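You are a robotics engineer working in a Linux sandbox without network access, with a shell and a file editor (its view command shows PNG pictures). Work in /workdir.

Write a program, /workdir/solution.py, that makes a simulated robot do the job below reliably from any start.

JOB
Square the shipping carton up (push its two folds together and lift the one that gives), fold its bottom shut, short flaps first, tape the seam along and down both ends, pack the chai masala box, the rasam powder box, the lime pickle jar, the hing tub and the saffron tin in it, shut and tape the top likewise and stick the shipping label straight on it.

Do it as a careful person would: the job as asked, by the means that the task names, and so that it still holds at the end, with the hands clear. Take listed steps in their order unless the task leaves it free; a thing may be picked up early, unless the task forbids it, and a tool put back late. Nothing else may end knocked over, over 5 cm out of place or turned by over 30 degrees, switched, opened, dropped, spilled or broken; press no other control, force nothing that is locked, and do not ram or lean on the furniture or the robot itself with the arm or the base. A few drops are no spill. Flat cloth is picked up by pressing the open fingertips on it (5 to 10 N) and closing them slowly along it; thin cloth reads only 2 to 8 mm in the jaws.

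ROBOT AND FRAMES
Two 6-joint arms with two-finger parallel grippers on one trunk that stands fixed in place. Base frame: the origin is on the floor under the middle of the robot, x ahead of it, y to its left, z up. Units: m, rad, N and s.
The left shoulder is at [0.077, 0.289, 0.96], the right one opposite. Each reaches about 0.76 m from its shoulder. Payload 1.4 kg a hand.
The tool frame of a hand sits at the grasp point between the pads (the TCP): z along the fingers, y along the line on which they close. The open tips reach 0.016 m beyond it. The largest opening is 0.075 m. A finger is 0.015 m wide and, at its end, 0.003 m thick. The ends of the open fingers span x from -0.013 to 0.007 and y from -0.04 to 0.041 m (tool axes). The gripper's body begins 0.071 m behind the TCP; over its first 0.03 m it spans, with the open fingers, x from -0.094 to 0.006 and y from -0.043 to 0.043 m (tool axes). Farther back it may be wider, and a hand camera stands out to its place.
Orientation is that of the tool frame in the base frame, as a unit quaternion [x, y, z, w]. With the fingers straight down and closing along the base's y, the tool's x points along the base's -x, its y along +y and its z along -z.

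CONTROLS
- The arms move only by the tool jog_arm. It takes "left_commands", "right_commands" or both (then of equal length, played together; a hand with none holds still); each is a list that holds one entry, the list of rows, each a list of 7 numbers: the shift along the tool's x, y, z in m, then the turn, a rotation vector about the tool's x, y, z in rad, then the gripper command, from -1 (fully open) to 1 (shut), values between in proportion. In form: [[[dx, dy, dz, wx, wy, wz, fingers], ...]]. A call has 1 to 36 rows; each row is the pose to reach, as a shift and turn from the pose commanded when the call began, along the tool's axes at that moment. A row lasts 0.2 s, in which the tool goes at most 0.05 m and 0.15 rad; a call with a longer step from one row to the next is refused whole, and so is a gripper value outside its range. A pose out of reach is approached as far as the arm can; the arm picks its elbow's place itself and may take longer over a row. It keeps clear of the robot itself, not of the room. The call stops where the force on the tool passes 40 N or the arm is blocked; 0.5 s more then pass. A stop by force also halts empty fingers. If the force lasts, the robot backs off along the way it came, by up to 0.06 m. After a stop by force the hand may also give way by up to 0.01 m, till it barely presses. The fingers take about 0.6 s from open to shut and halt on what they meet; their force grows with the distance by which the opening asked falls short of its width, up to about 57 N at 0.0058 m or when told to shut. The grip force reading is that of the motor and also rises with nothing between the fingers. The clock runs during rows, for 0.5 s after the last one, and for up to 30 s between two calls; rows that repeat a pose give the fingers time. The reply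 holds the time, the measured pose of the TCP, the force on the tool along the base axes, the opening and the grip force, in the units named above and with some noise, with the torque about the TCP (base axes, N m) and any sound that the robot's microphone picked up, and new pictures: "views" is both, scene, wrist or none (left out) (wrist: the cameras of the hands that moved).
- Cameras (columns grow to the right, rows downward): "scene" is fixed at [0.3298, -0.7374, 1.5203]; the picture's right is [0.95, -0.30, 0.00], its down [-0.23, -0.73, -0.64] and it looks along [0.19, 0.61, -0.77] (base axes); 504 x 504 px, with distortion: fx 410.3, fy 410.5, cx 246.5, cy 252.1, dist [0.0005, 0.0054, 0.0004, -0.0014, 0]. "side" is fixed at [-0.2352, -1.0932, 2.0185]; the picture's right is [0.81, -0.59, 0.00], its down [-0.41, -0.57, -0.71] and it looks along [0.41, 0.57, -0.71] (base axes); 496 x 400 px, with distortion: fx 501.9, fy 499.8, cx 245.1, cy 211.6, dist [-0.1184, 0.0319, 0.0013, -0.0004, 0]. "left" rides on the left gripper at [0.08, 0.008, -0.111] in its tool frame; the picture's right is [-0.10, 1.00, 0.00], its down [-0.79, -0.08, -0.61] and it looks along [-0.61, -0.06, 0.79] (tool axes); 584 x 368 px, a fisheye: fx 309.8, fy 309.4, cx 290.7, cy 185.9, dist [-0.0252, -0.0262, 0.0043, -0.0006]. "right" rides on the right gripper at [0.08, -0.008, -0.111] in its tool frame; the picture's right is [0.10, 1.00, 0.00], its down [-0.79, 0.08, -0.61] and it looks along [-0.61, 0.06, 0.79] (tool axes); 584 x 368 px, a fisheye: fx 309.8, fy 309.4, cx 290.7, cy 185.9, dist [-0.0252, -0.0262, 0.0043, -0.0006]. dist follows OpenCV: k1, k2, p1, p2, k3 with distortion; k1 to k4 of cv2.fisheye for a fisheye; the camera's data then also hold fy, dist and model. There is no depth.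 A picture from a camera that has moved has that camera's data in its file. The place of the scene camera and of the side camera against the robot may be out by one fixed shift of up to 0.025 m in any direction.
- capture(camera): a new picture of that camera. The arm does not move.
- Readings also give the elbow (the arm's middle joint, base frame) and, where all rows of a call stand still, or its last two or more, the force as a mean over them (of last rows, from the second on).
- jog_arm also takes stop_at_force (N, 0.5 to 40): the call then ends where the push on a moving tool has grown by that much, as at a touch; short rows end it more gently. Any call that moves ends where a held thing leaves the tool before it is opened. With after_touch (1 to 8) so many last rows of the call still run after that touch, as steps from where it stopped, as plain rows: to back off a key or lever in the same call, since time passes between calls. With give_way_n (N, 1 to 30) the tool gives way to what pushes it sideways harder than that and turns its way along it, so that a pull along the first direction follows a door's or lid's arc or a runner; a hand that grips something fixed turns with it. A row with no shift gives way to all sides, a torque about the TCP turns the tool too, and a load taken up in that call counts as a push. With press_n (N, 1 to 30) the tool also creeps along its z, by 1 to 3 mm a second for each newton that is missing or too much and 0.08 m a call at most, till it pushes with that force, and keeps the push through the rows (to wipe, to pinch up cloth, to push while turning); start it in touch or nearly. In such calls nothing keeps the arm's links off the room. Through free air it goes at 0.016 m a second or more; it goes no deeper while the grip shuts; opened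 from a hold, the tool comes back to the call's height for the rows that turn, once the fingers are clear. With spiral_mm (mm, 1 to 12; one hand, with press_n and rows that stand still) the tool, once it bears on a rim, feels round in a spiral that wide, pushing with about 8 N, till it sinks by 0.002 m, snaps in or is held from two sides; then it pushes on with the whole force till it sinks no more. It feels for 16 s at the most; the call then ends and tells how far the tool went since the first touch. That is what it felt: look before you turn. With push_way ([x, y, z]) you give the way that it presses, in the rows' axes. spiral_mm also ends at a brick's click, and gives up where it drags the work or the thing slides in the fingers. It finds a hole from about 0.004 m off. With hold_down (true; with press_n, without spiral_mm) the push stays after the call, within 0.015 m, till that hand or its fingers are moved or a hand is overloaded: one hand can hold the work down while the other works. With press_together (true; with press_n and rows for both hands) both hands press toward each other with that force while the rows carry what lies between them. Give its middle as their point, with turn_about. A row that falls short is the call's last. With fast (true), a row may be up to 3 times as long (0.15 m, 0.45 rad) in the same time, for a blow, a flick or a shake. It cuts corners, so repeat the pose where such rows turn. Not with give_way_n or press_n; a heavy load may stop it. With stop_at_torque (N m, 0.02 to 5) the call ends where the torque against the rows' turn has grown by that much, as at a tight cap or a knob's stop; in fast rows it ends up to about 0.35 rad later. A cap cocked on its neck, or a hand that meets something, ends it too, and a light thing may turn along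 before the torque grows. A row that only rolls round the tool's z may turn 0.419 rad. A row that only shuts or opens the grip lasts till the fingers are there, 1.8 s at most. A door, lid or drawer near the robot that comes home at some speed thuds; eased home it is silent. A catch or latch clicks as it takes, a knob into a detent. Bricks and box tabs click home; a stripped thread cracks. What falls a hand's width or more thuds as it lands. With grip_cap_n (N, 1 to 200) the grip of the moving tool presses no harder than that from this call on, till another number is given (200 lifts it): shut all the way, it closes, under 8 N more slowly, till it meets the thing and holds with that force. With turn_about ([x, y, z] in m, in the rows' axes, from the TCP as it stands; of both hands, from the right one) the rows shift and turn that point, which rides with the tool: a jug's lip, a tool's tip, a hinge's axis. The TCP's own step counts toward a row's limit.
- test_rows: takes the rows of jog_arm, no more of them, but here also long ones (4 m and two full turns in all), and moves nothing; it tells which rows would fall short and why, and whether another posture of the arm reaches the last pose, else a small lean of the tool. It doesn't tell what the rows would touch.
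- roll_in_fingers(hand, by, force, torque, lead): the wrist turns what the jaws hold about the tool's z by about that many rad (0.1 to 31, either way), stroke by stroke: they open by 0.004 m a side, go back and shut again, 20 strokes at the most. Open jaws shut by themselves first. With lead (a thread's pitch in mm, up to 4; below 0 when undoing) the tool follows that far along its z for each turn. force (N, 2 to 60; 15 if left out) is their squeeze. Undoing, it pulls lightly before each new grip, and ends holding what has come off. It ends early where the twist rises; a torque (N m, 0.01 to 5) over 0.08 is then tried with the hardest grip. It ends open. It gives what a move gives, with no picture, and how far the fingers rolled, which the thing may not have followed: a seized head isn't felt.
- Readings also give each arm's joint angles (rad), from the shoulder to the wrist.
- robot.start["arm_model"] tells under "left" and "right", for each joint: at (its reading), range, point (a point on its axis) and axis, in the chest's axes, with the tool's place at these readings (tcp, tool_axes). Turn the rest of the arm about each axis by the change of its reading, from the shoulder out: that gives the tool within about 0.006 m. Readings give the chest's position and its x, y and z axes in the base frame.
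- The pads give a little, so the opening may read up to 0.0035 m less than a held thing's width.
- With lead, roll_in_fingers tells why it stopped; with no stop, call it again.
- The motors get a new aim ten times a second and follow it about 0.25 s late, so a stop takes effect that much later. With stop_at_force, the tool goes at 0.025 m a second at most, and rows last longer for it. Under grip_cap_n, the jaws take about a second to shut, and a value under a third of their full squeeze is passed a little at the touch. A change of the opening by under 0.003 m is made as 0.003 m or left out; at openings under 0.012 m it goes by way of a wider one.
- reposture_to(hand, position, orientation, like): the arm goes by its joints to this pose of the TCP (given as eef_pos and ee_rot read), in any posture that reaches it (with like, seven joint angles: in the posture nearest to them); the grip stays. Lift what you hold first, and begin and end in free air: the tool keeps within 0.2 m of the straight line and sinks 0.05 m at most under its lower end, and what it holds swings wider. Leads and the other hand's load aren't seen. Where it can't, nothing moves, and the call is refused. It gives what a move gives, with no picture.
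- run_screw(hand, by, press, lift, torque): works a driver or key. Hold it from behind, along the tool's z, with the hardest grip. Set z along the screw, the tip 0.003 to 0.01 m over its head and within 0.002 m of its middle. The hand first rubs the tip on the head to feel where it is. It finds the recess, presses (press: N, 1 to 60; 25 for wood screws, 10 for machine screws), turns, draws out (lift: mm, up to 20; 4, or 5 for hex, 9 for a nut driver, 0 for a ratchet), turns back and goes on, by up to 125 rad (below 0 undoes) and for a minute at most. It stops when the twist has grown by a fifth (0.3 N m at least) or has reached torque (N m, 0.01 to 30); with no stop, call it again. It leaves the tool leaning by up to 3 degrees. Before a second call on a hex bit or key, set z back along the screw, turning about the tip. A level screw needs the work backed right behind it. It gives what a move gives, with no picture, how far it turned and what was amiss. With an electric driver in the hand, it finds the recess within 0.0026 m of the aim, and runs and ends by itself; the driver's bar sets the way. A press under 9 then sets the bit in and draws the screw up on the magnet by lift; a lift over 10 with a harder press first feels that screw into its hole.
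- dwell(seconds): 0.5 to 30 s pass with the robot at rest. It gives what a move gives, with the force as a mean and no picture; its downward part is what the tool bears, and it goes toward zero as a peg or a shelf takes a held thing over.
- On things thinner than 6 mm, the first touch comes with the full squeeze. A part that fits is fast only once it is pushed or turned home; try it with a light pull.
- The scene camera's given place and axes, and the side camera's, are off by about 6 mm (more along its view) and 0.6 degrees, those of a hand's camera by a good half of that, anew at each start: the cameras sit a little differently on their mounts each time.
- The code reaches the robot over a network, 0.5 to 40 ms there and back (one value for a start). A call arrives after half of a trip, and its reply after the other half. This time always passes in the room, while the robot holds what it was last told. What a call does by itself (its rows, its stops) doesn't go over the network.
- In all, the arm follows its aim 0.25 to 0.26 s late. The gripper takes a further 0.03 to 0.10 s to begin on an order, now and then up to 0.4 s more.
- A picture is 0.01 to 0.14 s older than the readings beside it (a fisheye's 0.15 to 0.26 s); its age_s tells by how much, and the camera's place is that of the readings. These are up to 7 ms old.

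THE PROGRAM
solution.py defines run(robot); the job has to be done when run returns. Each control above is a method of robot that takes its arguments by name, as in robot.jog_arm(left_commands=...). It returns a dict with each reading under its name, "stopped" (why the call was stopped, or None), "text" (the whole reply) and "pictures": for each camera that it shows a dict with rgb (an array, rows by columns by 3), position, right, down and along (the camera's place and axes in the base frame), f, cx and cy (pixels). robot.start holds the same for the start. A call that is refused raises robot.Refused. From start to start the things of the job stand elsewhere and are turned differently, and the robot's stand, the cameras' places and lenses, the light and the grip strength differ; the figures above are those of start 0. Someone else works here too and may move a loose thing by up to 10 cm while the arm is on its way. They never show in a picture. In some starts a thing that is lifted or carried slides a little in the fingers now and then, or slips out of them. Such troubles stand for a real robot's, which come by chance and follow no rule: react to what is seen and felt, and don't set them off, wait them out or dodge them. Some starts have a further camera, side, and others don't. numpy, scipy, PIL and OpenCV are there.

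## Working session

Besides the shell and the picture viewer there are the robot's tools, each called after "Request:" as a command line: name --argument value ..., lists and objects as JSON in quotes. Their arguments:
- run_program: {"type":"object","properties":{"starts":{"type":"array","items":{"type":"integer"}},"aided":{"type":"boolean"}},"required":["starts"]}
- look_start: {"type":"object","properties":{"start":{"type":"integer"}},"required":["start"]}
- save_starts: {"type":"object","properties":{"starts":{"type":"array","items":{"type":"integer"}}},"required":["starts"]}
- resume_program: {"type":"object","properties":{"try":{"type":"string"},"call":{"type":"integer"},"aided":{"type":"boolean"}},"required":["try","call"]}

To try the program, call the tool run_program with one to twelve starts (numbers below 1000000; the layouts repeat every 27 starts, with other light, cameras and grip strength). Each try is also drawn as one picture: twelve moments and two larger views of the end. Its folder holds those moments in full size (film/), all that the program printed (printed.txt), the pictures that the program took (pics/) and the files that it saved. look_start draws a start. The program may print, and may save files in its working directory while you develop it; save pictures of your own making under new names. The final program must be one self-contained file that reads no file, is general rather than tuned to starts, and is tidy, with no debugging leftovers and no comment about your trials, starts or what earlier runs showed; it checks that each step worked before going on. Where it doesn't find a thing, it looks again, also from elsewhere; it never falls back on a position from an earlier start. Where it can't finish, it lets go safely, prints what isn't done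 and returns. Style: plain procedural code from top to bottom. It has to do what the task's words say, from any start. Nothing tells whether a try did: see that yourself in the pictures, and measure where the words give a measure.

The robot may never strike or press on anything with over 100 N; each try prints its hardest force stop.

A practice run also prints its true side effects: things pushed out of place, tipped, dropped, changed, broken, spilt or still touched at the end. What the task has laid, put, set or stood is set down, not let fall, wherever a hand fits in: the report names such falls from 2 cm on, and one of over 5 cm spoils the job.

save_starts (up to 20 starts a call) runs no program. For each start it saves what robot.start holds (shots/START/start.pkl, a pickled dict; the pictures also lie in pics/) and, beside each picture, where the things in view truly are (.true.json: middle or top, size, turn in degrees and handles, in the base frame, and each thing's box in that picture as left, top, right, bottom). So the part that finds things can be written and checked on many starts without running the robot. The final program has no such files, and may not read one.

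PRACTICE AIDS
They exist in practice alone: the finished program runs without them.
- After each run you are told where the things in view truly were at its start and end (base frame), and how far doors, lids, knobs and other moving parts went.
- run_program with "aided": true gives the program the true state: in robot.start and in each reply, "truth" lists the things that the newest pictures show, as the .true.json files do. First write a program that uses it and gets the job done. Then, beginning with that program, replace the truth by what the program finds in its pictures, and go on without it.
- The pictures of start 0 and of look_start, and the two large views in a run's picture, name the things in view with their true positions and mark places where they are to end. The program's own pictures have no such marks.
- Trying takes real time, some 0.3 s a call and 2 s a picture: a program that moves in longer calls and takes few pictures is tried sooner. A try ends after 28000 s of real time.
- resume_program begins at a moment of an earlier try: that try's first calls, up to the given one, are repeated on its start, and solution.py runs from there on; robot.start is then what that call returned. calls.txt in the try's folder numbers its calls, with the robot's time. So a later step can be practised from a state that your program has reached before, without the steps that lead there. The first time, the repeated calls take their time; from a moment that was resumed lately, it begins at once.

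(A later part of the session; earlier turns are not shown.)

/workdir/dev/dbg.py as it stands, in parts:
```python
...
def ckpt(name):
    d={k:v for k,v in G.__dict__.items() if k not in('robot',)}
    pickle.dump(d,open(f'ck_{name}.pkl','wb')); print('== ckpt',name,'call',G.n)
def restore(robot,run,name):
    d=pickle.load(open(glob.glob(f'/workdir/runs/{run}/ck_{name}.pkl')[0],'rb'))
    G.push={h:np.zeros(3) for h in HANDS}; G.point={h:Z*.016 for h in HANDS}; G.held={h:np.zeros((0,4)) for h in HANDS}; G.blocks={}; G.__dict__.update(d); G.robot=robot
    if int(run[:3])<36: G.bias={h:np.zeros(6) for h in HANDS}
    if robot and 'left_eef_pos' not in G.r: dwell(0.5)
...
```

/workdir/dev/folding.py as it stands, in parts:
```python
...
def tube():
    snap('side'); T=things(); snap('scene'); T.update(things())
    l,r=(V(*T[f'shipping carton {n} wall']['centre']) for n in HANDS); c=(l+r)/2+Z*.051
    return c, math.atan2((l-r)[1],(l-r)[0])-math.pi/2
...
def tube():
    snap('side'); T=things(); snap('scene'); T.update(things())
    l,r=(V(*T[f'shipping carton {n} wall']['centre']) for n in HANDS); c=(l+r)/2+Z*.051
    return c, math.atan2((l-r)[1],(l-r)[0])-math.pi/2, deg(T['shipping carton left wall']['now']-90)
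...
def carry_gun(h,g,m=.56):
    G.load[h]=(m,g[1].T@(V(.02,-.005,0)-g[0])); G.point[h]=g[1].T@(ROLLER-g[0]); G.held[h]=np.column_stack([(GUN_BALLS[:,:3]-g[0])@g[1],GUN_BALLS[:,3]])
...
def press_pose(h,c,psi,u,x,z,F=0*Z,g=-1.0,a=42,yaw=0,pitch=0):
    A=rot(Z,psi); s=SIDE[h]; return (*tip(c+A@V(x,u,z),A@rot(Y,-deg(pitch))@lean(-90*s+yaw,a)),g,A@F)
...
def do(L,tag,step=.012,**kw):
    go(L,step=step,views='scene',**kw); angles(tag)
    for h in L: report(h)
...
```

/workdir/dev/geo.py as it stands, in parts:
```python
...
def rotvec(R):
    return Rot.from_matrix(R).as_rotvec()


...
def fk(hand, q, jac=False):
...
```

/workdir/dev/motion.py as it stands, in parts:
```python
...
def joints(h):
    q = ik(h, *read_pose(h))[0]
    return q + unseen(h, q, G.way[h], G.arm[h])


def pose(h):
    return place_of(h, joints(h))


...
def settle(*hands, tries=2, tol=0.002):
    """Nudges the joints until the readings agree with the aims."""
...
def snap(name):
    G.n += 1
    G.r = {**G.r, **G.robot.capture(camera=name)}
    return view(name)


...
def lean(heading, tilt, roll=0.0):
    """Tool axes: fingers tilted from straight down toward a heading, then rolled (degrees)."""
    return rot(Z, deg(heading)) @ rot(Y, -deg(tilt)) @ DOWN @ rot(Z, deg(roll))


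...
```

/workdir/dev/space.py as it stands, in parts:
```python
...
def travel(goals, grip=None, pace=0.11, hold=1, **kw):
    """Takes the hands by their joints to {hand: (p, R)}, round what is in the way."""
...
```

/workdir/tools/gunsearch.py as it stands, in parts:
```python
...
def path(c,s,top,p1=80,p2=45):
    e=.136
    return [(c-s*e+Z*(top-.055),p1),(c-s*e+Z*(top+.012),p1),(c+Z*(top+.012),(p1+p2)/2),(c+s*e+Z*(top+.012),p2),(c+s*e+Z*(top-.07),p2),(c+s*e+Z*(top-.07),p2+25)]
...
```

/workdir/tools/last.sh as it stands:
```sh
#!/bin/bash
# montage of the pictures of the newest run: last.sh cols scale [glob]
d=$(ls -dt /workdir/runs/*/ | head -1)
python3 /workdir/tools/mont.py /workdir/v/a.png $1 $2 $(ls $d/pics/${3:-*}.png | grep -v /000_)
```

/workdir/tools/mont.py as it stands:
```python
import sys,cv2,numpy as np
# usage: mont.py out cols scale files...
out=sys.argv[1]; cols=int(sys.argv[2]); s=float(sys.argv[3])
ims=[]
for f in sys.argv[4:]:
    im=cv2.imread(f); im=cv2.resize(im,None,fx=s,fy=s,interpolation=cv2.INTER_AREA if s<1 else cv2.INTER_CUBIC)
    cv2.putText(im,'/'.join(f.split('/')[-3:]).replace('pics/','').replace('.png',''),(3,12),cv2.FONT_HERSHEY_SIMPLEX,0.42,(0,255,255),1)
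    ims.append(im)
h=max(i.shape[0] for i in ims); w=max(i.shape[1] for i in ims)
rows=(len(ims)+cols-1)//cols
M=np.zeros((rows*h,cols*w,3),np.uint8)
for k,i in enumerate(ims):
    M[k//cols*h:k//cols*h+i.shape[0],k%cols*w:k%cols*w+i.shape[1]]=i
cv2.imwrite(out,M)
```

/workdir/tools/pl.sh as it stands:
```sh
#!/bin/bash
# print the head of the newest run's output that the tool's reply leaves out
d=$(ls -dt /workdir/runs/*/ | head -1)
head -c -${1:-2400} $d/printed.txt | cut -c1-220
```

View /workdir/v/a.png

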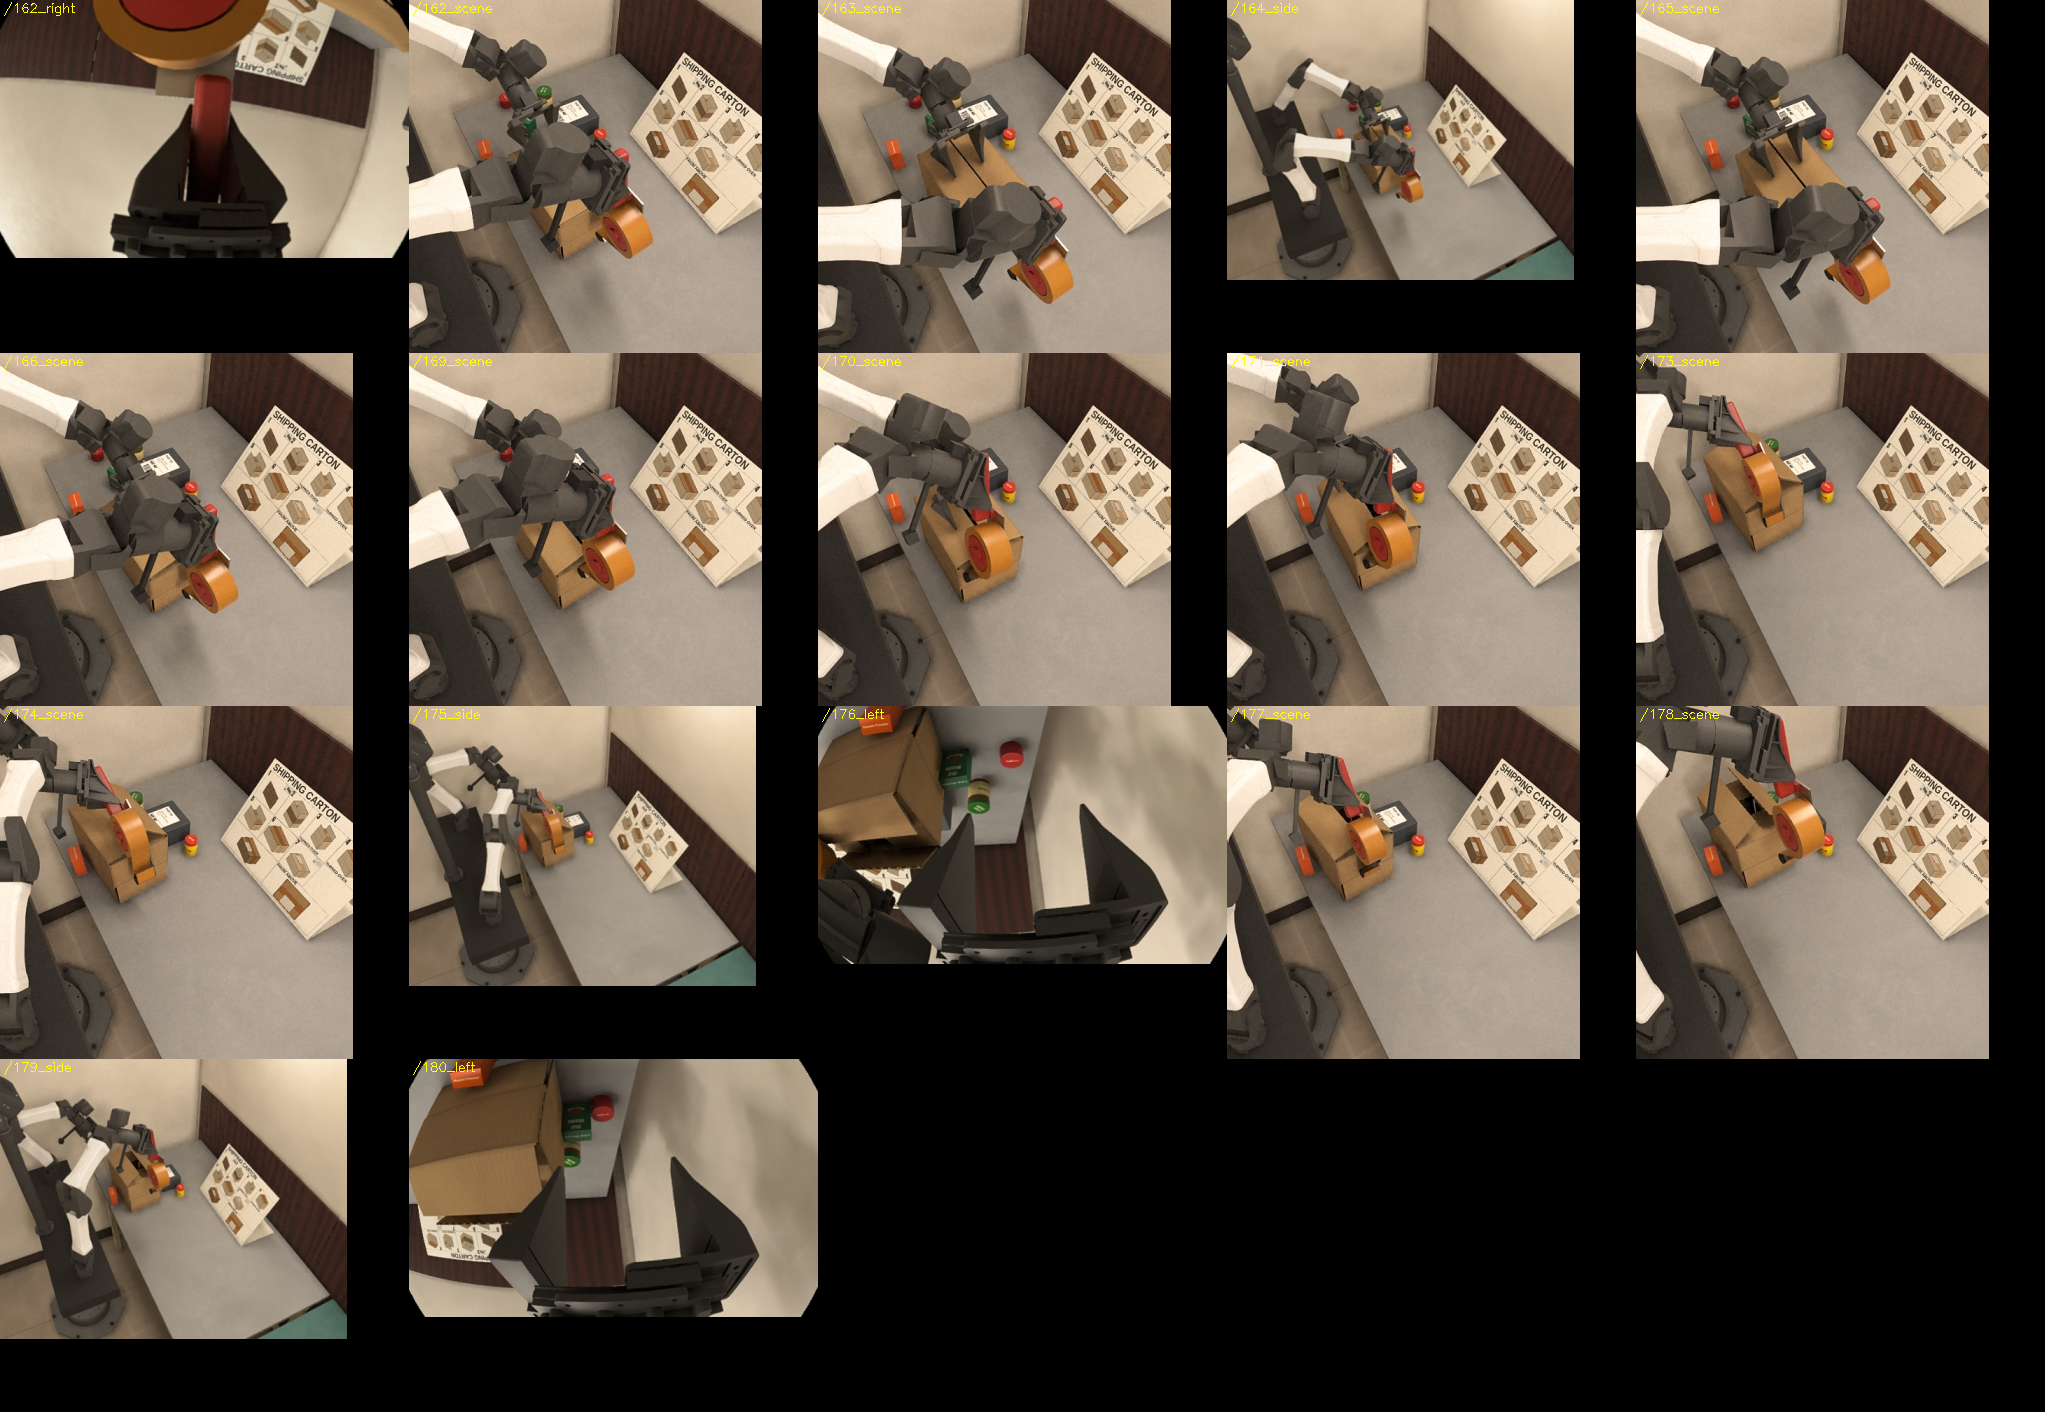

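```bash
cd /workdir; grep -h "stopped" runs/*/printed.txt | cut -c1-150 | sort | uniq -c | sort -rn | head -30; head -c 1500 runs/052_start5/calls.txt; tail -20 runs/052_start5/calls.txt | cut -c1-200; ls runs/052_start5
```

```text
      2    stopped: stopped in row 7 (left hand): the arm was blocked (hand on something outside); the commanded pose is now the measured one []
      1 stopped in row 13 (left hand): the arm was blocked (forearm on something outside); the commanded pose is now the measured one
      1    stopped: stopped in row 7 (right hand): the arm was blocked (hand on something outside); the commanded pose is now the measured one []
      1    stopped: stopped in row 4 (left hand): the arm was blocked; the commanded pose is now the measured one []
      1    stopped: stopped in row 4 (left hand): the arm was blocked (hand on something outside); the commanded pose is now the measured one []
      1    stopped: stopped in row 3 (right hand): the force on the tool passed its limit at 40 N (the readings are from after the stop); the commanded pose i
      1    stopped: stopped in row 3 (left hand): the force on the tool passed its limit at 40 N (the readings are from after the stop); the commanded pose is
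      1    stopped: stopped in row 3 (left hand): the arm was blocked (hand on something outside); the commanded pose is now the measured one []
      1    stopped: stopped in row 13 (left hand): the arm was blocked (forearm on something outside); the commanded pose is now the measured one
      1    stopped: None ['right hand out of reach, approached as far as the arm can: row 9 (row 9: joint 4 at its end (1 is at the shoulder); short by 0.011 
      1    stopped: None ['right hand out of reach, approached as far as the arm can: row 15 (row 15: joint 4 at its end (1 is at the shoulder); short by 0.01
      1    stopped: None ["left hand out of reach, approached as far as the arm can: row 25 (row 25: the arm can't take that pose from this posture; short by 
      1    stopped: None ["left hand out of reach, approached as far as the arm can: row 1 (row 1: the arm can't take that pose from this posture; short by 0.
1 0.1 s capture
2 3.1 s jog_arm
3 6.6 s jog_arm
4 11.6 s jog_arm
5 15.4 s jog_arm
6 18.3 s jog_arm
7 20.9 s jog_arm
8 25.9 s jog_arm
9 30.6 s jog_arm
10 33.2 s jog_arm
11 37.4 s jog_arm
12 37.4 s capture
13 37.5 s capture
14 40.0 s jog_arm
15 41.2 s jog_arm
16 42.1 s jog_arm
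17 43.0 s jog_arm
18 44.9 s jog_arm
19 46.2 s jog_arm
20 47.6 s jog_arm
21 49.7 s jog_arm
22 51.9 s jog_arm
23 53.2 s jog_arm
24 55.1 s jog_arm
25 57.1 s jog_arm
26 58.2 s jog_arm
27 60.8 s jog_arm
28 62.8 s jog_arm
29 64.8 s jog_arm
30 64.8 s capture
31 68.3 s dwell
32 73.0 s jog_arm
33 74.4 s jog_arm
34 84.9 s dwell
35 84.9 s capture
36 115.5 s dwell
37 115.5 s capture
38 118.4 s jog_arm
39 124.5 s jog_arm
40 125.7 s jog_arm
41 133.2 s jog_arm
42 136.3 s jog_arm
43 139.1 s jog_arm
44 142.2 s jog_arm
45 143.8 s jog_arm
46 143.8 s capture
47 143.9 s capture
48 143.9 s capture
49 143.9 s capture
50 147.7 s jog_arm
51 152.7 s jog_arm
52 156.4 s jog_arm
53 160.2 s jog_arm
54 160.2 s capture
55 160.2 s capture
56 162.4 s jog_arm
57 167.0 s jog_arm
58 170.7 s jog_arm
59 174.5 s jog_arm
60 174.5 s capture
61 174.5 s capture
62 180.1 s jog_arm
63 185.3 s jog_arm
64 185.3 s capture
65 185.3 s capture
66 188.5 s jog_arm
67 192.1 s jog_arm
68 192.9 s jog_arm
69 198.4 s jog_arm
70 201.2 s jog_arm
71 203.5 s jog_arm
72 205.7 s jog_arm
73 206.6 s jog_arm
74 207.6 s jog_arm
75 208.9 s jog_arm
76 211.4 s jog_arm
77 212.6 s jog_arm
78 212.6 s capture
79 212.6 s capture
80 216.7 s jog_arm
81 219.8 s jog_arm
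82 222.9 s jog121 283.7 s jog_arm
122 291.1 s jog_arm
123 293.6 s jog_arm
124 293.6 s capture
125 293.6 s capture
126 296.8 s jog_arm
127 297.8 s jog_arm
128 298.7 s jog_arm
129 301.8 s jog_arm
130 306.0 s jog_arm
131 308.9 s jog_arm
132 312.9 s jog_arm
133 320.4 s jog_arm
134 327.2 s jog_arm
135 327.3 s capture
136 327.3 s capture
137 331.6 s jog_arm
138 336.6 s jog_arm
139 336.6 s capture
140 336.7 s capture
calls.txt
ck_half.pkl
film
film.png
joints.log
pics
printed.txt
solution.py
```

```bash
cd /workdir; grep -n "stopped" runs/*/printed.txt | cut -c1-130; cat > tools/s1.py <<'E'
import sys,glob,ast; sys.path.insert(0,'/workdir/dev')
from geo import *
rows=[]
for f in sorted(glob.glob('/workdir/runs/*/joints.log')):
    run=f.split('/')[-2]
    for l in open(f):
        try: e=ast.literal_eval(l)
        except: continue
        if len(e)<6: continue
        n,h,q,way,qc,qr=e[:6]
        pc,Rc=fk(h,np.array(qc)); pr,Rr=fk(h,np.array(qr))
        d=np.linalg.norm(pc-pr); a=np.linalg.norm(rotvec(Rc.T@Rr))
        rows.append((d,a,run,n,h,(np.array(qc)-qr).round(2)))
seen=set()
for r in sorted(rows,key=lambda r:-r[0])[:200]:
    k=(r[3],r[4],round(r[0],3))
    if k in seen: continue
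    seen.add(k)
    if len(seen)<60: print(round(r[0],3),round(r[1],2),*r[2:])
E
python3 tools/s1.py
```

```text
runs/005_start0/printed.txt:1:   stopped: stopped in row 13 (left hand): the arm was blocked (forearm on something outside); the c
runs/005_start0/printed.txt:26:stopped in row 13 (left hand): the arm was blocked (forearm on something outside); the commanded po
runs/006_start0/printed.txt:9:   stopped: None ['right hand out of reach, approached as far as the arm can: row 15 (row 15: joint 
runs/006_start0/printed.txt:27:   stopped: stopped in row 3 (left hand): the arm was blocked (hand on something outside); the comm
runs/014_start5/printed.txt:1:   stopped: stopped in row 3 (left hand): the force on the tool passed its limit at 40 N (the readin
runs/031_start5/printed.txt:1:   stopped: None ["left hand out of reach, approached as far as the arm can: row 25 (row 25: the arm
runs/037_start5/printed.txt:2:   stopped: None ["left hand out of reach, approached as far as the arm can: row 1 (row 1: the arm c
runs/041_start5/printed.txt:7:   stopped: stopped in row 7 (right hand): the arm was blocked (hand on something outside); the comm
runs/042_start5/printed.txt:12:   stopped: stopped in row 4 (left hand): the arm was blocked; the commanded pose is now the measur
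runs/043_start5/printed.txt:6:   stopped: stopped in row 3 (right hand): the force on the tool passed its limit at 40 N (the readi
runs/045_start5/printed.txt:15:   stopped: None ['right hand out of reach, approached as far as the arm can: row 9 (row 9: joint 4
runs/045_start5/printed.txt:52:   stopped: stopped in row 4 (left hand): the arm was blocked (hand on something outside); the comm
runs/049_start5/printed.txt:32:   stopped: stopped in row 7 (left hand): the arm was blocked (hand on something outside); the comm
runs/052_start5/printed.txt:1:   stopped: stopped in row 7 (left hand): the arm was blocked (hand on something outside); the comma
0.144 0.43 045_start5 85 left [-0.01  0.09  0.1   0.23  0.01  0.01]
0.134 0.44 041_start5 78 right [ 0.03  0.04  0.1   0.28 -0.04  0.04]
0.125 0.41 049_start5 93 left [-0.    0.11  0.09  0.21  0.13 -0.03]
0.122 0.39 048_start5 83 left [ 0.    0.11  0.1   0.17  0.15 -0.03]
0.122 0.32 043_start5 85 left [ 0.    0.11  0.13  0.08  0.14 -0.04]
0.116 0.39 052_start5 123 left [ 0.01  0.12  0.03  0.23  0.12 -0.02]
0.103 0.32 044_start5 82 left [ 0.02  0.1   0.1   0.11  0.11 -0.01]
0.098 0.26 048_start5 79 right [-0.02  0.09  0.11 -0.02  0.2  -0.04]
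0.095 0.41 045_start5 83 left [-0.01  0.07  0.06  0.21 -0.03  0.11]
0.092 0.16 045_start5 72 right [ 0.06  0.06  0.22 -0.23  0.1   0.1 ]
0.091 0.21 049_start5 89 right [-0.02  0.1   0.1  -0.05  0.17 -0.03]
0.09 0.28 047_start5 83 left [-0.01  0.09  0.08  0.03  0.21 -0.01]
0.088 0.3 041_start5 77 right [ 0.03 -0.02  0.09  0.2  -0.04  0.04]
0.085 0.27 050_start5 98 left [-0.    0.09  0.05  0.11  0.1  -0.01]
0.079 0.23 042_start5 79 right [-0.01  0.11  0.09  0.03  0.   -0.02]
0.076 0.25 046_start5 82 left [-0.    0.04  0.06  0.14 -0.02  0.01]
0.076 0.24 047_start5 76 right [ 0.01  0.07  0.1   0.04  0.12 -0.02]
0.076 0.48 048_start5 76 left [ 0.02  0.09  0.06  0.15 -0.07  0.17]
0.075 0.2 042_start5 73 left [ 0.01  0.04  0.05  0.11 -0.   -0.01]
0.074 0.24 045_start5 84 left [-0.01  0.04  0.04  0.15  0.07 -0.02]
0.074 0.17 048_start5 77 right [-0.    0.08  0.09 -0.02  0.11 -0.03]
0.074 0.14 041_start5 78 left [-0.05  0.08  0.09 -0.04 -0.01  0.01]
0.072 0.2 049_start5 94 right [ 0.05  0.03  0.12 -0.06  0.17  0.01]
0.071 0.16 049_start5 87 right [-0.    0.08  0.09 -0.06  0.13 -0.02]
0.07 0.14 049_start5 77 right [-0.01  0.09  0.07 -0.06  0.12 -0.04]
0.07 0.2 045_start5 82 left [0.01 0.02 0.07 0.11 0.   0.  ]
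0.067 0.46 046_start5 80 left [ 0.01  0.06  0.05  0.15 -0.07  0.22]
0.066 0.15 037_start5 66 right [-0.01  0.06  0.08  0.03  0.07 -0.08]
0.066 0.13 045_start5 64 right [0.08 0.07 0.07 0.01 0.02 0.1 ]
0.065 0.2 036_start5 52 right [ 0.03  0.04  0.06  0.1   0.02 -0.01]
0.064 0.17 044_start5 71 left [-0.    0.04  0.05  0.09  0.   -0.02]
0.063 0.22 045_start5 73 left [ 0.01  0.04  0.07  0.05  0.08 -0.26]
0.062 0.14 036_start5 56 right [-0.02  0.06  0.07  0.03  0.07 -0.09]
0.062 0.17 036_start5 54 right [-0.    0.04  0.07  0.07  0.04 -0.05]
0.059 0.15 046_start5 69 right [-0.02  0.04  0.08 -0.02  0.13 -0.03]
0.058 0.17 046_start5 73 left [-0.    0.04  0.05  0.08  0.06 -0.03]
0.056 0.41 044_start5 79 left [ 0.01  0.06  0.06  0.12 -0.07  0.15]
0.056 0.15 047_start5 69 right [-0.02  0.04  0.07 -0.02  0.13 -0.02]
0.056 0.1 049_start5 75 right [-0.    0.06  0.08 -0.06  0.08 -0.03]
0.052 0.15 040_start5 71 left [ 0.02 -0.01  0.06  0.1  -0.   -0.  ]
0.051 0.14 042_start5 70 left [ 0.02  0.    0.06  0.08  0.02 -0.02]
0.05 0.12 049_start5 72 left [-0.    0.03  0.05  0.05  0.   -0.01]
0.049 0.13 047_start5 72 left [-0.    0.03  0.05  0.06  0.01 -0.01]
0.049 0.13 044_start5 69 left [-0.   -0.    0.07  0.08 -0.01 -0.03]
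0.049 0.11 045_start5 62 right [ 0.09  0.01  0.11 -0.08  0.04  0.14]
0.049 0.14 046_start5 70 left [-0.02 -0.01  0.06  0.1  -0.02 -0.02]
0.048 0.1 050_start5 121 right [-0.01 -0.08  0.01  0.01 -0.08 -0.01]
0.047 0.16 047_start5 74 right [ 0.   -0.01  0.09  0.08  0.04 -0.  ]
0.047 0.11 033_start5 63 left [ 0.01  0.03  0.07 -0.01 -0.03  0.03]
0.046 0.13 037_start5 62 right [ 0.02  0.03  0.06  0.04  0.01 -0.02]
0.046 0.11 045_start5 55 right [ 0.    0.03  0.1  -0.02 -0.02 -0.01]
0.046 0.12 044_start5 58 right [-0.01  0.04  0.08 -0.01 -0.05  0.01]
0.046 0.12 038_start5 60 right [-0.02  0.05  0.08 -0.02 -0.06  0.01]
0.046 0.07 037_start5 63 left [-0.01 -0.06 -0.05  0.06 -0.03 -0.04]
0.045 0.11 036_start5 52 left [ 0.02  0.03  0.06  0.02  0.   -0.01]
0.045 0.2 052_start5 130 right [ 0.03  0.01 -0.08 -0.01 -0.09  0.13]
0.045 0.1 045_start5 60 right [ 0.06  0.18 -0.23  0.17  0.03  0.07]
0.045 0.06 045_start5 59 right [ 0.06  0.09 -0.04  0.04  0.02  0.1 ]
0.044 0.12 041_start5 77 left [-0.05  0.    0.03 -0.13  0.05 -0.05]
```

```bash
cd /workdir; grep -c heard runs/052_start5/printed.txt; python3 - <<'E'
import cv2,numpy as np
ims=[]
for n in ('170','173','177','178'):
    im=cv2.imread(f'runs/052_start5/pics/{n}_scene.png')[130:370,110:310]
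    ims.append(cv2.resize(im,None,fx=2.5,fy=2.5,interpolation=cv2.INTER_CUBIC))
cv2.imwrite('v/a.png',np.hstack(ims))
E
```

```text
0
```

View /workdir/v/a.png

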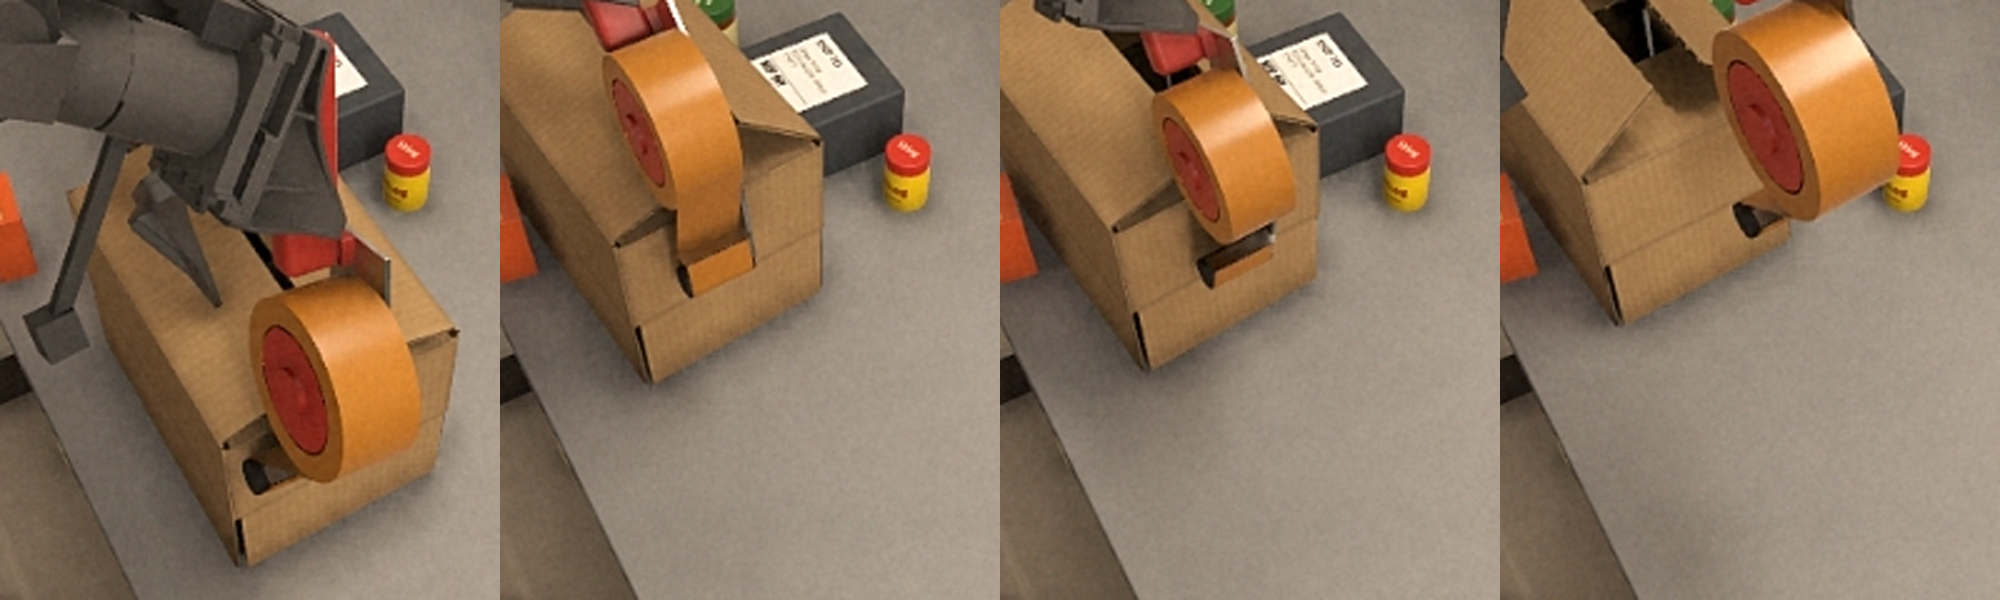

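```bash
cd /workdir
cat > solution.py <<'E'
import sys; sys.path.insert(0, '/workdir/dev')
from folding import *
def run(robot):
    restore(robot,'050_start5','gun'); h='right'; g=G.g; c,psi=G.box; A=rot(Z,psi); s=A@Y
    carry_gun(h,g,.3)
    def at(u,z,ps,F=(0,0)): return (*on(gun(c+A@V(0,u,z),s,ps),g),1.0,s*F[0]+Z*F[1])
    def step(L,tag,st=.008):
        do({h:L},tag,st,turn=.08)
        p,R=pose(h); print('   roller',(A.T@(p+R@G.point[h]-c)).round(3))
    pr=lambda z,F=0,u=.085,g=-1: press_pose('left',c,psi,u,0,z,-Z*F,g=g,a=54)
    go({h:[at(-.16,-.055,85)]*2}); settle(h)
    step([at(-.134,-.055,85),at(-.134,-.055,85,(4,0)),at(-.134,-.055,85,(4,0)),at(-.134,-.005,85,(4,0)),at(-.134,.008,85,(3,0))],'up')
    step([at(-.12,.018,85,(1,-2)),at(-.11,.014,85,(0,-5)),at(-.08,.014,85,(0,-6)),at(-.01,.014,85,(0,-6))],'corner')
    ckpt('half')
    do({'left':[pr(.004,0),pr(.02,0,.16)]},'left off')
    do({'left':[pr(-.04,0,.16),pr(-.04,0,.125),pr(-.04,0,.05)]},'pushed')
    go({'left':[pr(-.04,0,.1),pr(.06,0,.15)]}); travel({'left':(V(.3,.33,1.0),lean(10,30))})
    c,psi,sk=tube(); print(c,psi,sk); A=rot(Z,psi); s=A@Y; G.box=(c,psi)
    ckpt('moved')
    step([at(.09,.014,60,(0,-5)),at(.11,.014,42,(0,-4))],'top')
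    step([at(.125,.012,40,(0,-2)),at(.136,0,40,(0,0)),at(.13,-.01,40,(0,0)),at(.10,-.055,40)],'down',.005)
    snap('side'); snap('left')
    step([at(.09,-.055,65)],'cut',.005)
    step([at(.12,-.02,70),at(.12,.05,70),at(0,.1,80)],'away',.015)
    snap('side'); snap('left')
E
```

```text
(no output)
```

Request:
resume_program --try "050_start5" --call 122 --aided true

```text
start 5: the program ran to its end; ended at 351 s after 21 calls; force stops 0; side effects: order gun is still touched; picture: runs/053_start5/film.png
truly, at the start (base frame, m): shipping carton middle [0.478, -0.105, 0.742], turned -90.0 degrees; chai masala box middle [0.479, 0.19, 0.777], turned -68.0 degrees; shipping carton inside top [0.433, -0.105, 0.828], turned -90.0 degrees; rasam powder box middle [0.333, 0.112, 0.777], turned 81.0 degrees; lime pickle jar middle [0.588, 0.282, 0.775], turned -138.0 degrees; hing tub middle [0.658, 0.027, 0.771], turned -71.0 degrees; saffron tin middle [0.469, 0.352, 0.758], turned 96.0 degrees; shipping label middle [0.603, 0.14, 0.815], turned -90.0 degrees; shipping carton left bottom flap middle [0.388, -0.07, 0.749], turned to 0.0 degrees (shut 90.0, open 0.0); shipping carton front bottom flap middle [0.384, -0.105, 0.742], turned to 0.0 degrees (shut 90.0, open 0.0); shipping carton left wall middle [0.478, -0.07, 0.749], turned to 2.0 degrees (shut 90.0, open 0.0); shipping carton back bottom flap middle [0.384, -0.275, 0.752], turned to 0.0 degrees (shut 90.0, open 0.0); shipping carton right bottom flap middle [0.388, -0.31, 0.745], turned to -0.0 degrees (shut 90.0, open 0.0); shipping carton back wall middle [0.478, -0.275, 0.752], turned to 178.0 degrees (shut 90.0, open 0.0); label feeder middle [0.629, 0.14, 0.777], turned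 -90.0 degrees; shipping carton left top flap middle [0.568, -0.07, 0.749], turned to 0.0 degrees (shut 90.0, open 0.0)
truly, at the end (base frame, m): shipping carton middle [0.363, 0.102, 0.876], turned -130.0 degrees; chai masala box middle [0.486, 0.194, 0.777], turned -58.0 degrees; shipping carton inside top [0.43, 0.046, 0.921], turned -130.0 degrees; rasam powder box middle [0.322, 0.137, 0.777], turned 82.0 degrees; lime pickle jar middle [0.588, 0.282, 0.775], turned -138.0 degrees; hing tub middle [0.658, 0.027, 0.771], turned -71.0 degrees; saffron tin middle [0.469, 0.352, 0.758], turned 96.0 degrees; shipping label middle [0.603, 0.14, 0.815], turned -90.0 degrees; red tape gun middle [0.415, -0.072, 1.15], turned -169.0 degrees; shipping carton back bottom flap middle [0.47, 0.003, 0.959], turned to 41.7 degrees (shut 90.0, open 0.0); shipping carton front bottom flap middle [0.387, 0.082, 0.957], turned to 46.6 degrees (shut 90.0, open 0.0); shipping carton right bottom flap middle [0.378, -0.018, 0.924], turned to 88.7 degrees (shut 90.0, open 0.0); shipping carton left bottom flap middle [0.477, 0.104, 0.924], turned to 88.8 degrees (shut 90.0, open 0.0); shipping carton back wall middle [0.491, -0.015, 0.876], turned to 92.3 degrees (shut 90.0, open 0.0); shipping carton left wall middle [0.507, 0.136, 0.876], turned to 87.7 degrees (shut 90.0, open 0.0); shipping carton right wall middle [0.348, -0.05, 0.876], turned to 87.7 degrees (shut 90.0, open 0.0)
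truly, parts that move: shipping carton left bottom flap turns from 90 (shut) to 0 (open) degrees: 0 at the start, 0 to 90 on the way, 88.8 at the end; shipping carton front bottom flap turns from 90 (shut) to 0 (open) degrees: 0 at the start, 0 to 90.3 on the way, 46.6 at the end; shipping carton left wall turns from 90 (shut) to 0 (open) degrees: 2 at the start, 2 to 90 on the way, 87.7 at the end; shipping carton back bottom flap turns from 90 (shut) to 0 (open) degrees: 0 at the start, 0 to 87.3 on the way, 41.7 at the end; shipping carton right bottom flap turns from 90 (shut) to 0 (open) degrees: -0 at the start, -0 to 90 on the way, 88.7 at the end; shipping carton back wall turns from 90 (shut) to 0 (open) degrees: 178 at the start, 90 to 178 on the way, 92.3 at the end; shipping carton left top flap turns from 90 (shut) to 0 (open) degrees: 0 at the start, 0 to 0 on the way, -0 at the end; shipping carton right wall turns from 90 (shut) to 0 (open) degrees: 89.9 at the start, 87.7 to 89.9 on the way, 87.7 at the end
, -0.095, 0.876] yaw -87.0 tilt 90
[128 304s]  l p [0.433 0.043 0.954] err [-4.  5. -2.] rot [1.5 1.2 0.7] F [5.8, -1.0, 1.7] w 0.0751 0.1
[129 308s] pushed back B=51 back wall=90 front B=41 left B=87 left T=-0 left wall=90 right B=87 carton:[0.379, -0.169, 0.876] yaw -103.0 tilt 90
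[129 308s]  l p [ 0.475 -0.043  0.939] err [31. 28. 43.] rot [-2.  -3.9  4.4] F [-3.4, 18.3, 14.7] w 0.0748 0.0
[ 0.4695 -0.0295  0.927 ] -0.15233751050702377 -0.0017453292519942303
== ckpt moved call 133
   !! reach right 0 -1.358 [1.   1.03 0.24 1.61 2.67 0.69] [0.4967 0.1277 1.1243]
   !! reach right 1 -2.241 [1.06 1.18 0.24 1.87 2.79 0.81] [0.5078 0.2001 1.0939]
[135 324s] top back B=42 back wall=91 front B=60 front T=-0 left B=88 left wall=89 right B=88 right wall=89 carton:[0.371, 0.048, 0.876] yaw -114.0 tilt 90
[135 324s]  r p [0.441 0.029 1.047] err [33. 10. 39.] rot [ -5.8 -10.2   3. ] F [1.1, -7.8, 8.4] w 0.0238 58.9
   roller [-0.005 -0.08  -0.021]
   !! reach right 0 -2.45 [1.07 1.2  0.24 1.91 2.8  0.85] [0.5109 0.2201 1.0875]
   !! reach right 1 -2.514 [1.08 1.22 0.24 1.91 2.8  0.87] [0.5125 0.231  1.0755]
   !! reach right 2 -2.422 [1.08 1.23 0.24 1.89 2.8  0.86] [0.5116 0.225  1.0655]
   !! reach right 3 -1.988 [1.06 1.28 0.24 1.8  2.81 0.82] [0.5071 0.1954 1.0205]
[137 339s] down back B=42 back T=1 back wall=92 front B=71 front T=-0 left B=89 left wall=88 right B=89 right wall=88 carton:[0.373, 0.052, 0.876] yaw -114.0 tilt 90
[137 339s]  r p [0.443 0.03  1.021] err [28.  1. 58.] rot [-11.6 -10.5   3.9] F [-1.6, -3.2, 9.1] w 0.0235 59.0
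   roller [-0.    -0.095 -0.027]
   !! reach right 0 -0.8 [0.98 1.09 0.24 1.46 2.63 0.67] [0.4942 0.1116 1.0607]
[140 346s] cut back B=37 back wall=92 front B=56 left B=89 left wall=88 right B=89 right wall=88 carton:[0.371, 0.06, 0.876] yaw -117.0 tilt 90
[140 346s]  r p [0.448 0.002 1.064] err [ -7. -50.  40.] rot [-19.4   1.5   1.3] F [3.4, 2.7, 4.7] w 0.0221 58.8
   roller [-0.023 -0.085 -0.023]
   !! reach right 0 -1.002 [0.99 1.03 0.24 1.46 2.6  0.71] [0.4962 0.1248 1.0996]
   !! reach right 1 -1.391 [0.99 0.94 0.24 1.56 2.6  0.71] [0.4962 0.1248 1.1696]
   !! reach right 2 -0.472 [0.81 0.69 0.24 1.51 2.44 0.53] [ 0.4729 -0.0274  1.223 ]
[141 351s] away back B=42 back wall=92 front B=47 left B=89 left wall=88 right B=89 right wall=88 carton:[0.363, 0.102, 0.876] yaw -130.0 tilt 90
[141 351s]  r p [ 0.448 -0.05   1.193] err [-4. -0.  7.] rot [-0.2 -1.2  0.1] F [0.2, 0.1, -6.7] w 0.0219 58.6
   roller [-0.017 -0.026  0.07 ]
```

```bash
cd /workdir; tools/pl.sh ; tools/last.sh 5 0.7
```

```text
[126 298s] up back B=87 back wall=90 front B=90 left B=90 left T=-0 left wall=90 right B=90 carton:[0.363, -0.139, 0.876] yaw -86.0 tilt 90
[126 298s]  r p [ 0.458 -0.279  1.136] err [-5.  2.  6.] rot [ 2.6 -0.8 -0.1] F [-4.3, -3.1, -8.3] w 0.0219 58.3
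   roller [-0.001 -0.123  0.015]
[127 302s] corner back B=87 back wall=90 front B=90 left B=90 left T=-0 left wall=90 right B=90 carton:[0.362, -0.139, 0.876] yaw -86.0 tilt 90
[127 302s]  r p [ 0.442 -0.212  1.134] err [-12. -54.  -3.] rot [-14.8   2.2  -3.9] F [-1.6, -9.0, -1.7] w 0.0219 58.6
   roller [-0.027 -0.112  0.014]
== ckpt half call 127
[128 304s] left off back B=53 back wall=92 front B=62 left B=89 left T=-0 left wall=88 right B=89 carton:[0.36, -0.095, 0.876] yaw -87.0 tilt 90
[128 304s]  l p [0.433 0.043 0.954] err [-4.  5. -2.] rot [1.5 1.
```

View /workdir/v/a.png

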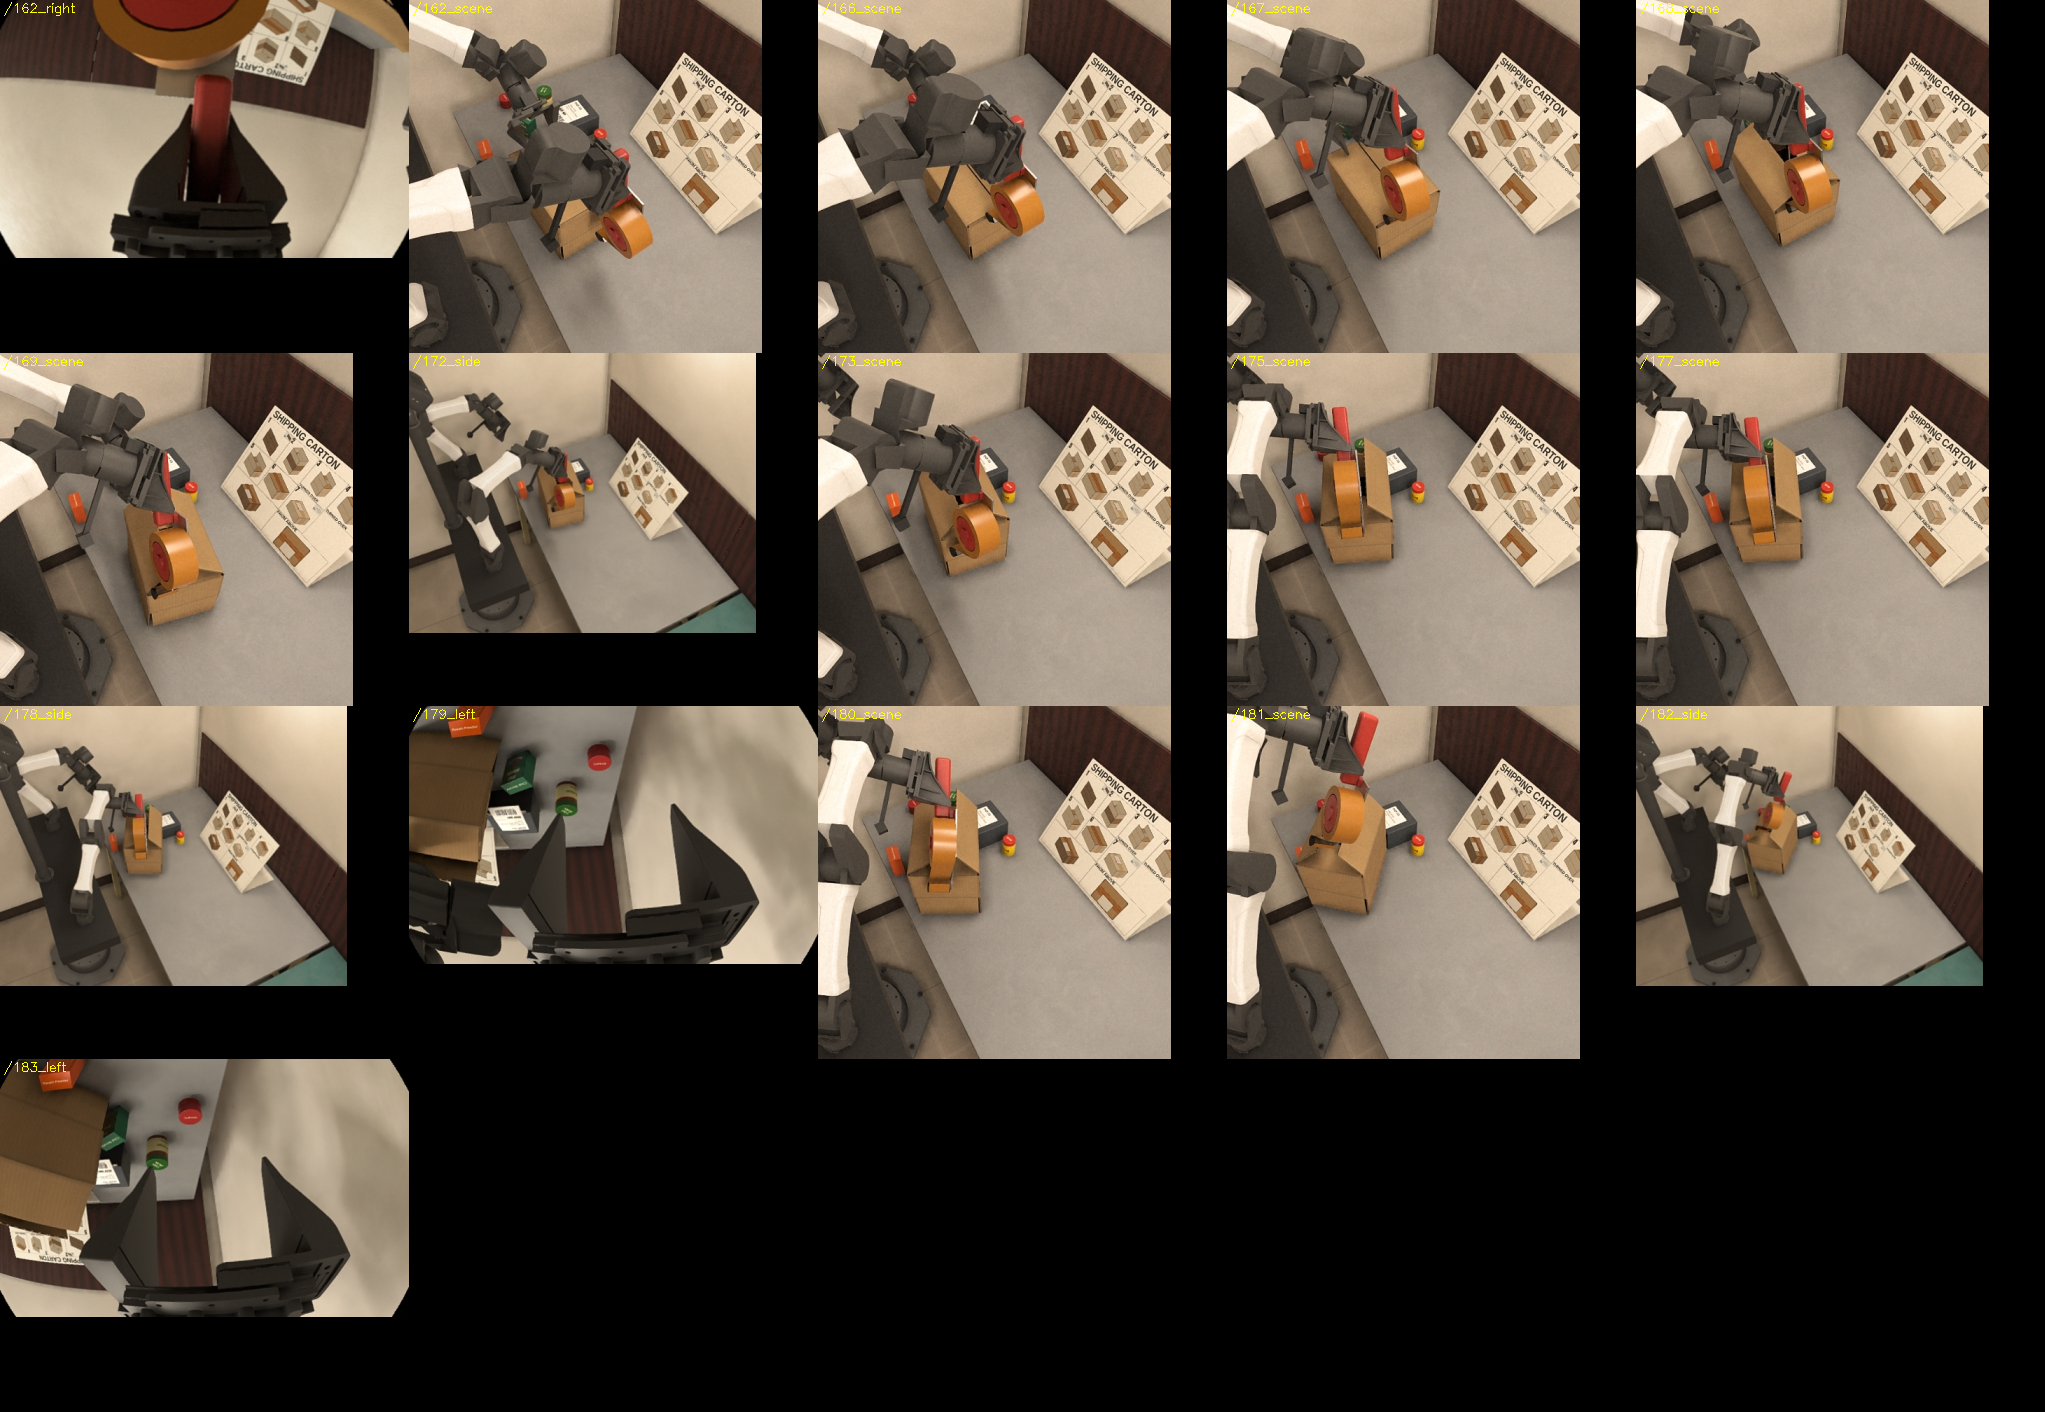

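```bash
cd /workdir
cat > solution.py <<'E'
import sys; sys.path.insert(0, '/workdir/dev')
from folding import *
def run(robot):
    restore(robot,'050_start5','gun'); h='right'; g=G.g; c,psi=G.box; A=rot(Z,psi); s=A@Y
    carry_gun(h,g,.33)
    def at(u,z,ps,F=(0,0)): return (*on(gun(c+A@V(0,u,z),s,ps),g),1.0,s*F[0]+Z*F[1])
    def step(L,tag,st=.008):
        do({h:L},tag,st,turn=.08)
        p,R=pose(h); r=A.T@(p+R@G.point[h]-c); print('   roller',r.round(3)); return r
    pr=lambda z,F=0,u=.085,g=-1: press_pose('left',c,psi,u,0,z,-Z*F,g=g,a=54)
    go({h:[at(-.16,-.055,85)]*2}); settle(h)
    go({h:[at(-.134,-.055,85),at(-.134,-.055,85,(3,0)),at(-.134,-.055,85,(6.5,0)),at(-.134,-.055,85,(6.5,0))]},step=.008)
    step([at(-.134,-.005,85,(6.5,2)),at(-.132,.008,85,(5,2))],'up')
    if 'rip' not in G.r['text']: return
    r=step([at(-.12,.016,85,(3,-2)),at(-.10,.014,85,(2,-6)),at(-.08,.014,85,(1,-7)),at(-.02,.014,85,(1,-7))],'corner')
    if r[1]<-.05: return
    ckpt('half')
    do({'left':[pr(.004,0),pr(.02,0,.18)]},'left off')
    do({'left':[pr(-.035,0,.18),pr(-.035,0,.125),pr(-.035,0,.05)]},'pushed')
    go({'left':[pr(-.04,0,.1),pr(.06,0,.15)]}); travel({'left':(V(.3,.33,1.0),lean(10,30))})
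    c,psi,sk=tube(); print(c,psi,sk); A=rot(Z,psi); s=A@Y; G.box=(c,psi)
    ckpt('moved')
    if c[1]>-.18: return
    step([at(.09,.014,60,(0,-6)),at(.11,.014,42,(0,-5))],'top')
    step([at(.125,.012,40,(0,-2)),at(.136,0,40,(0,0)),at(.13,-.01,40,(0,0)),at(.10,-.055,40)],'down',.005)
    snap('left')
    step([at(.09,-.055,65)],'cut',.005)
    step([at(.12,-.02,70),at(.12,.05,70),at(0,.1,80)],'away',.015)
    snap('left')
E
```

```text
(no output)
```

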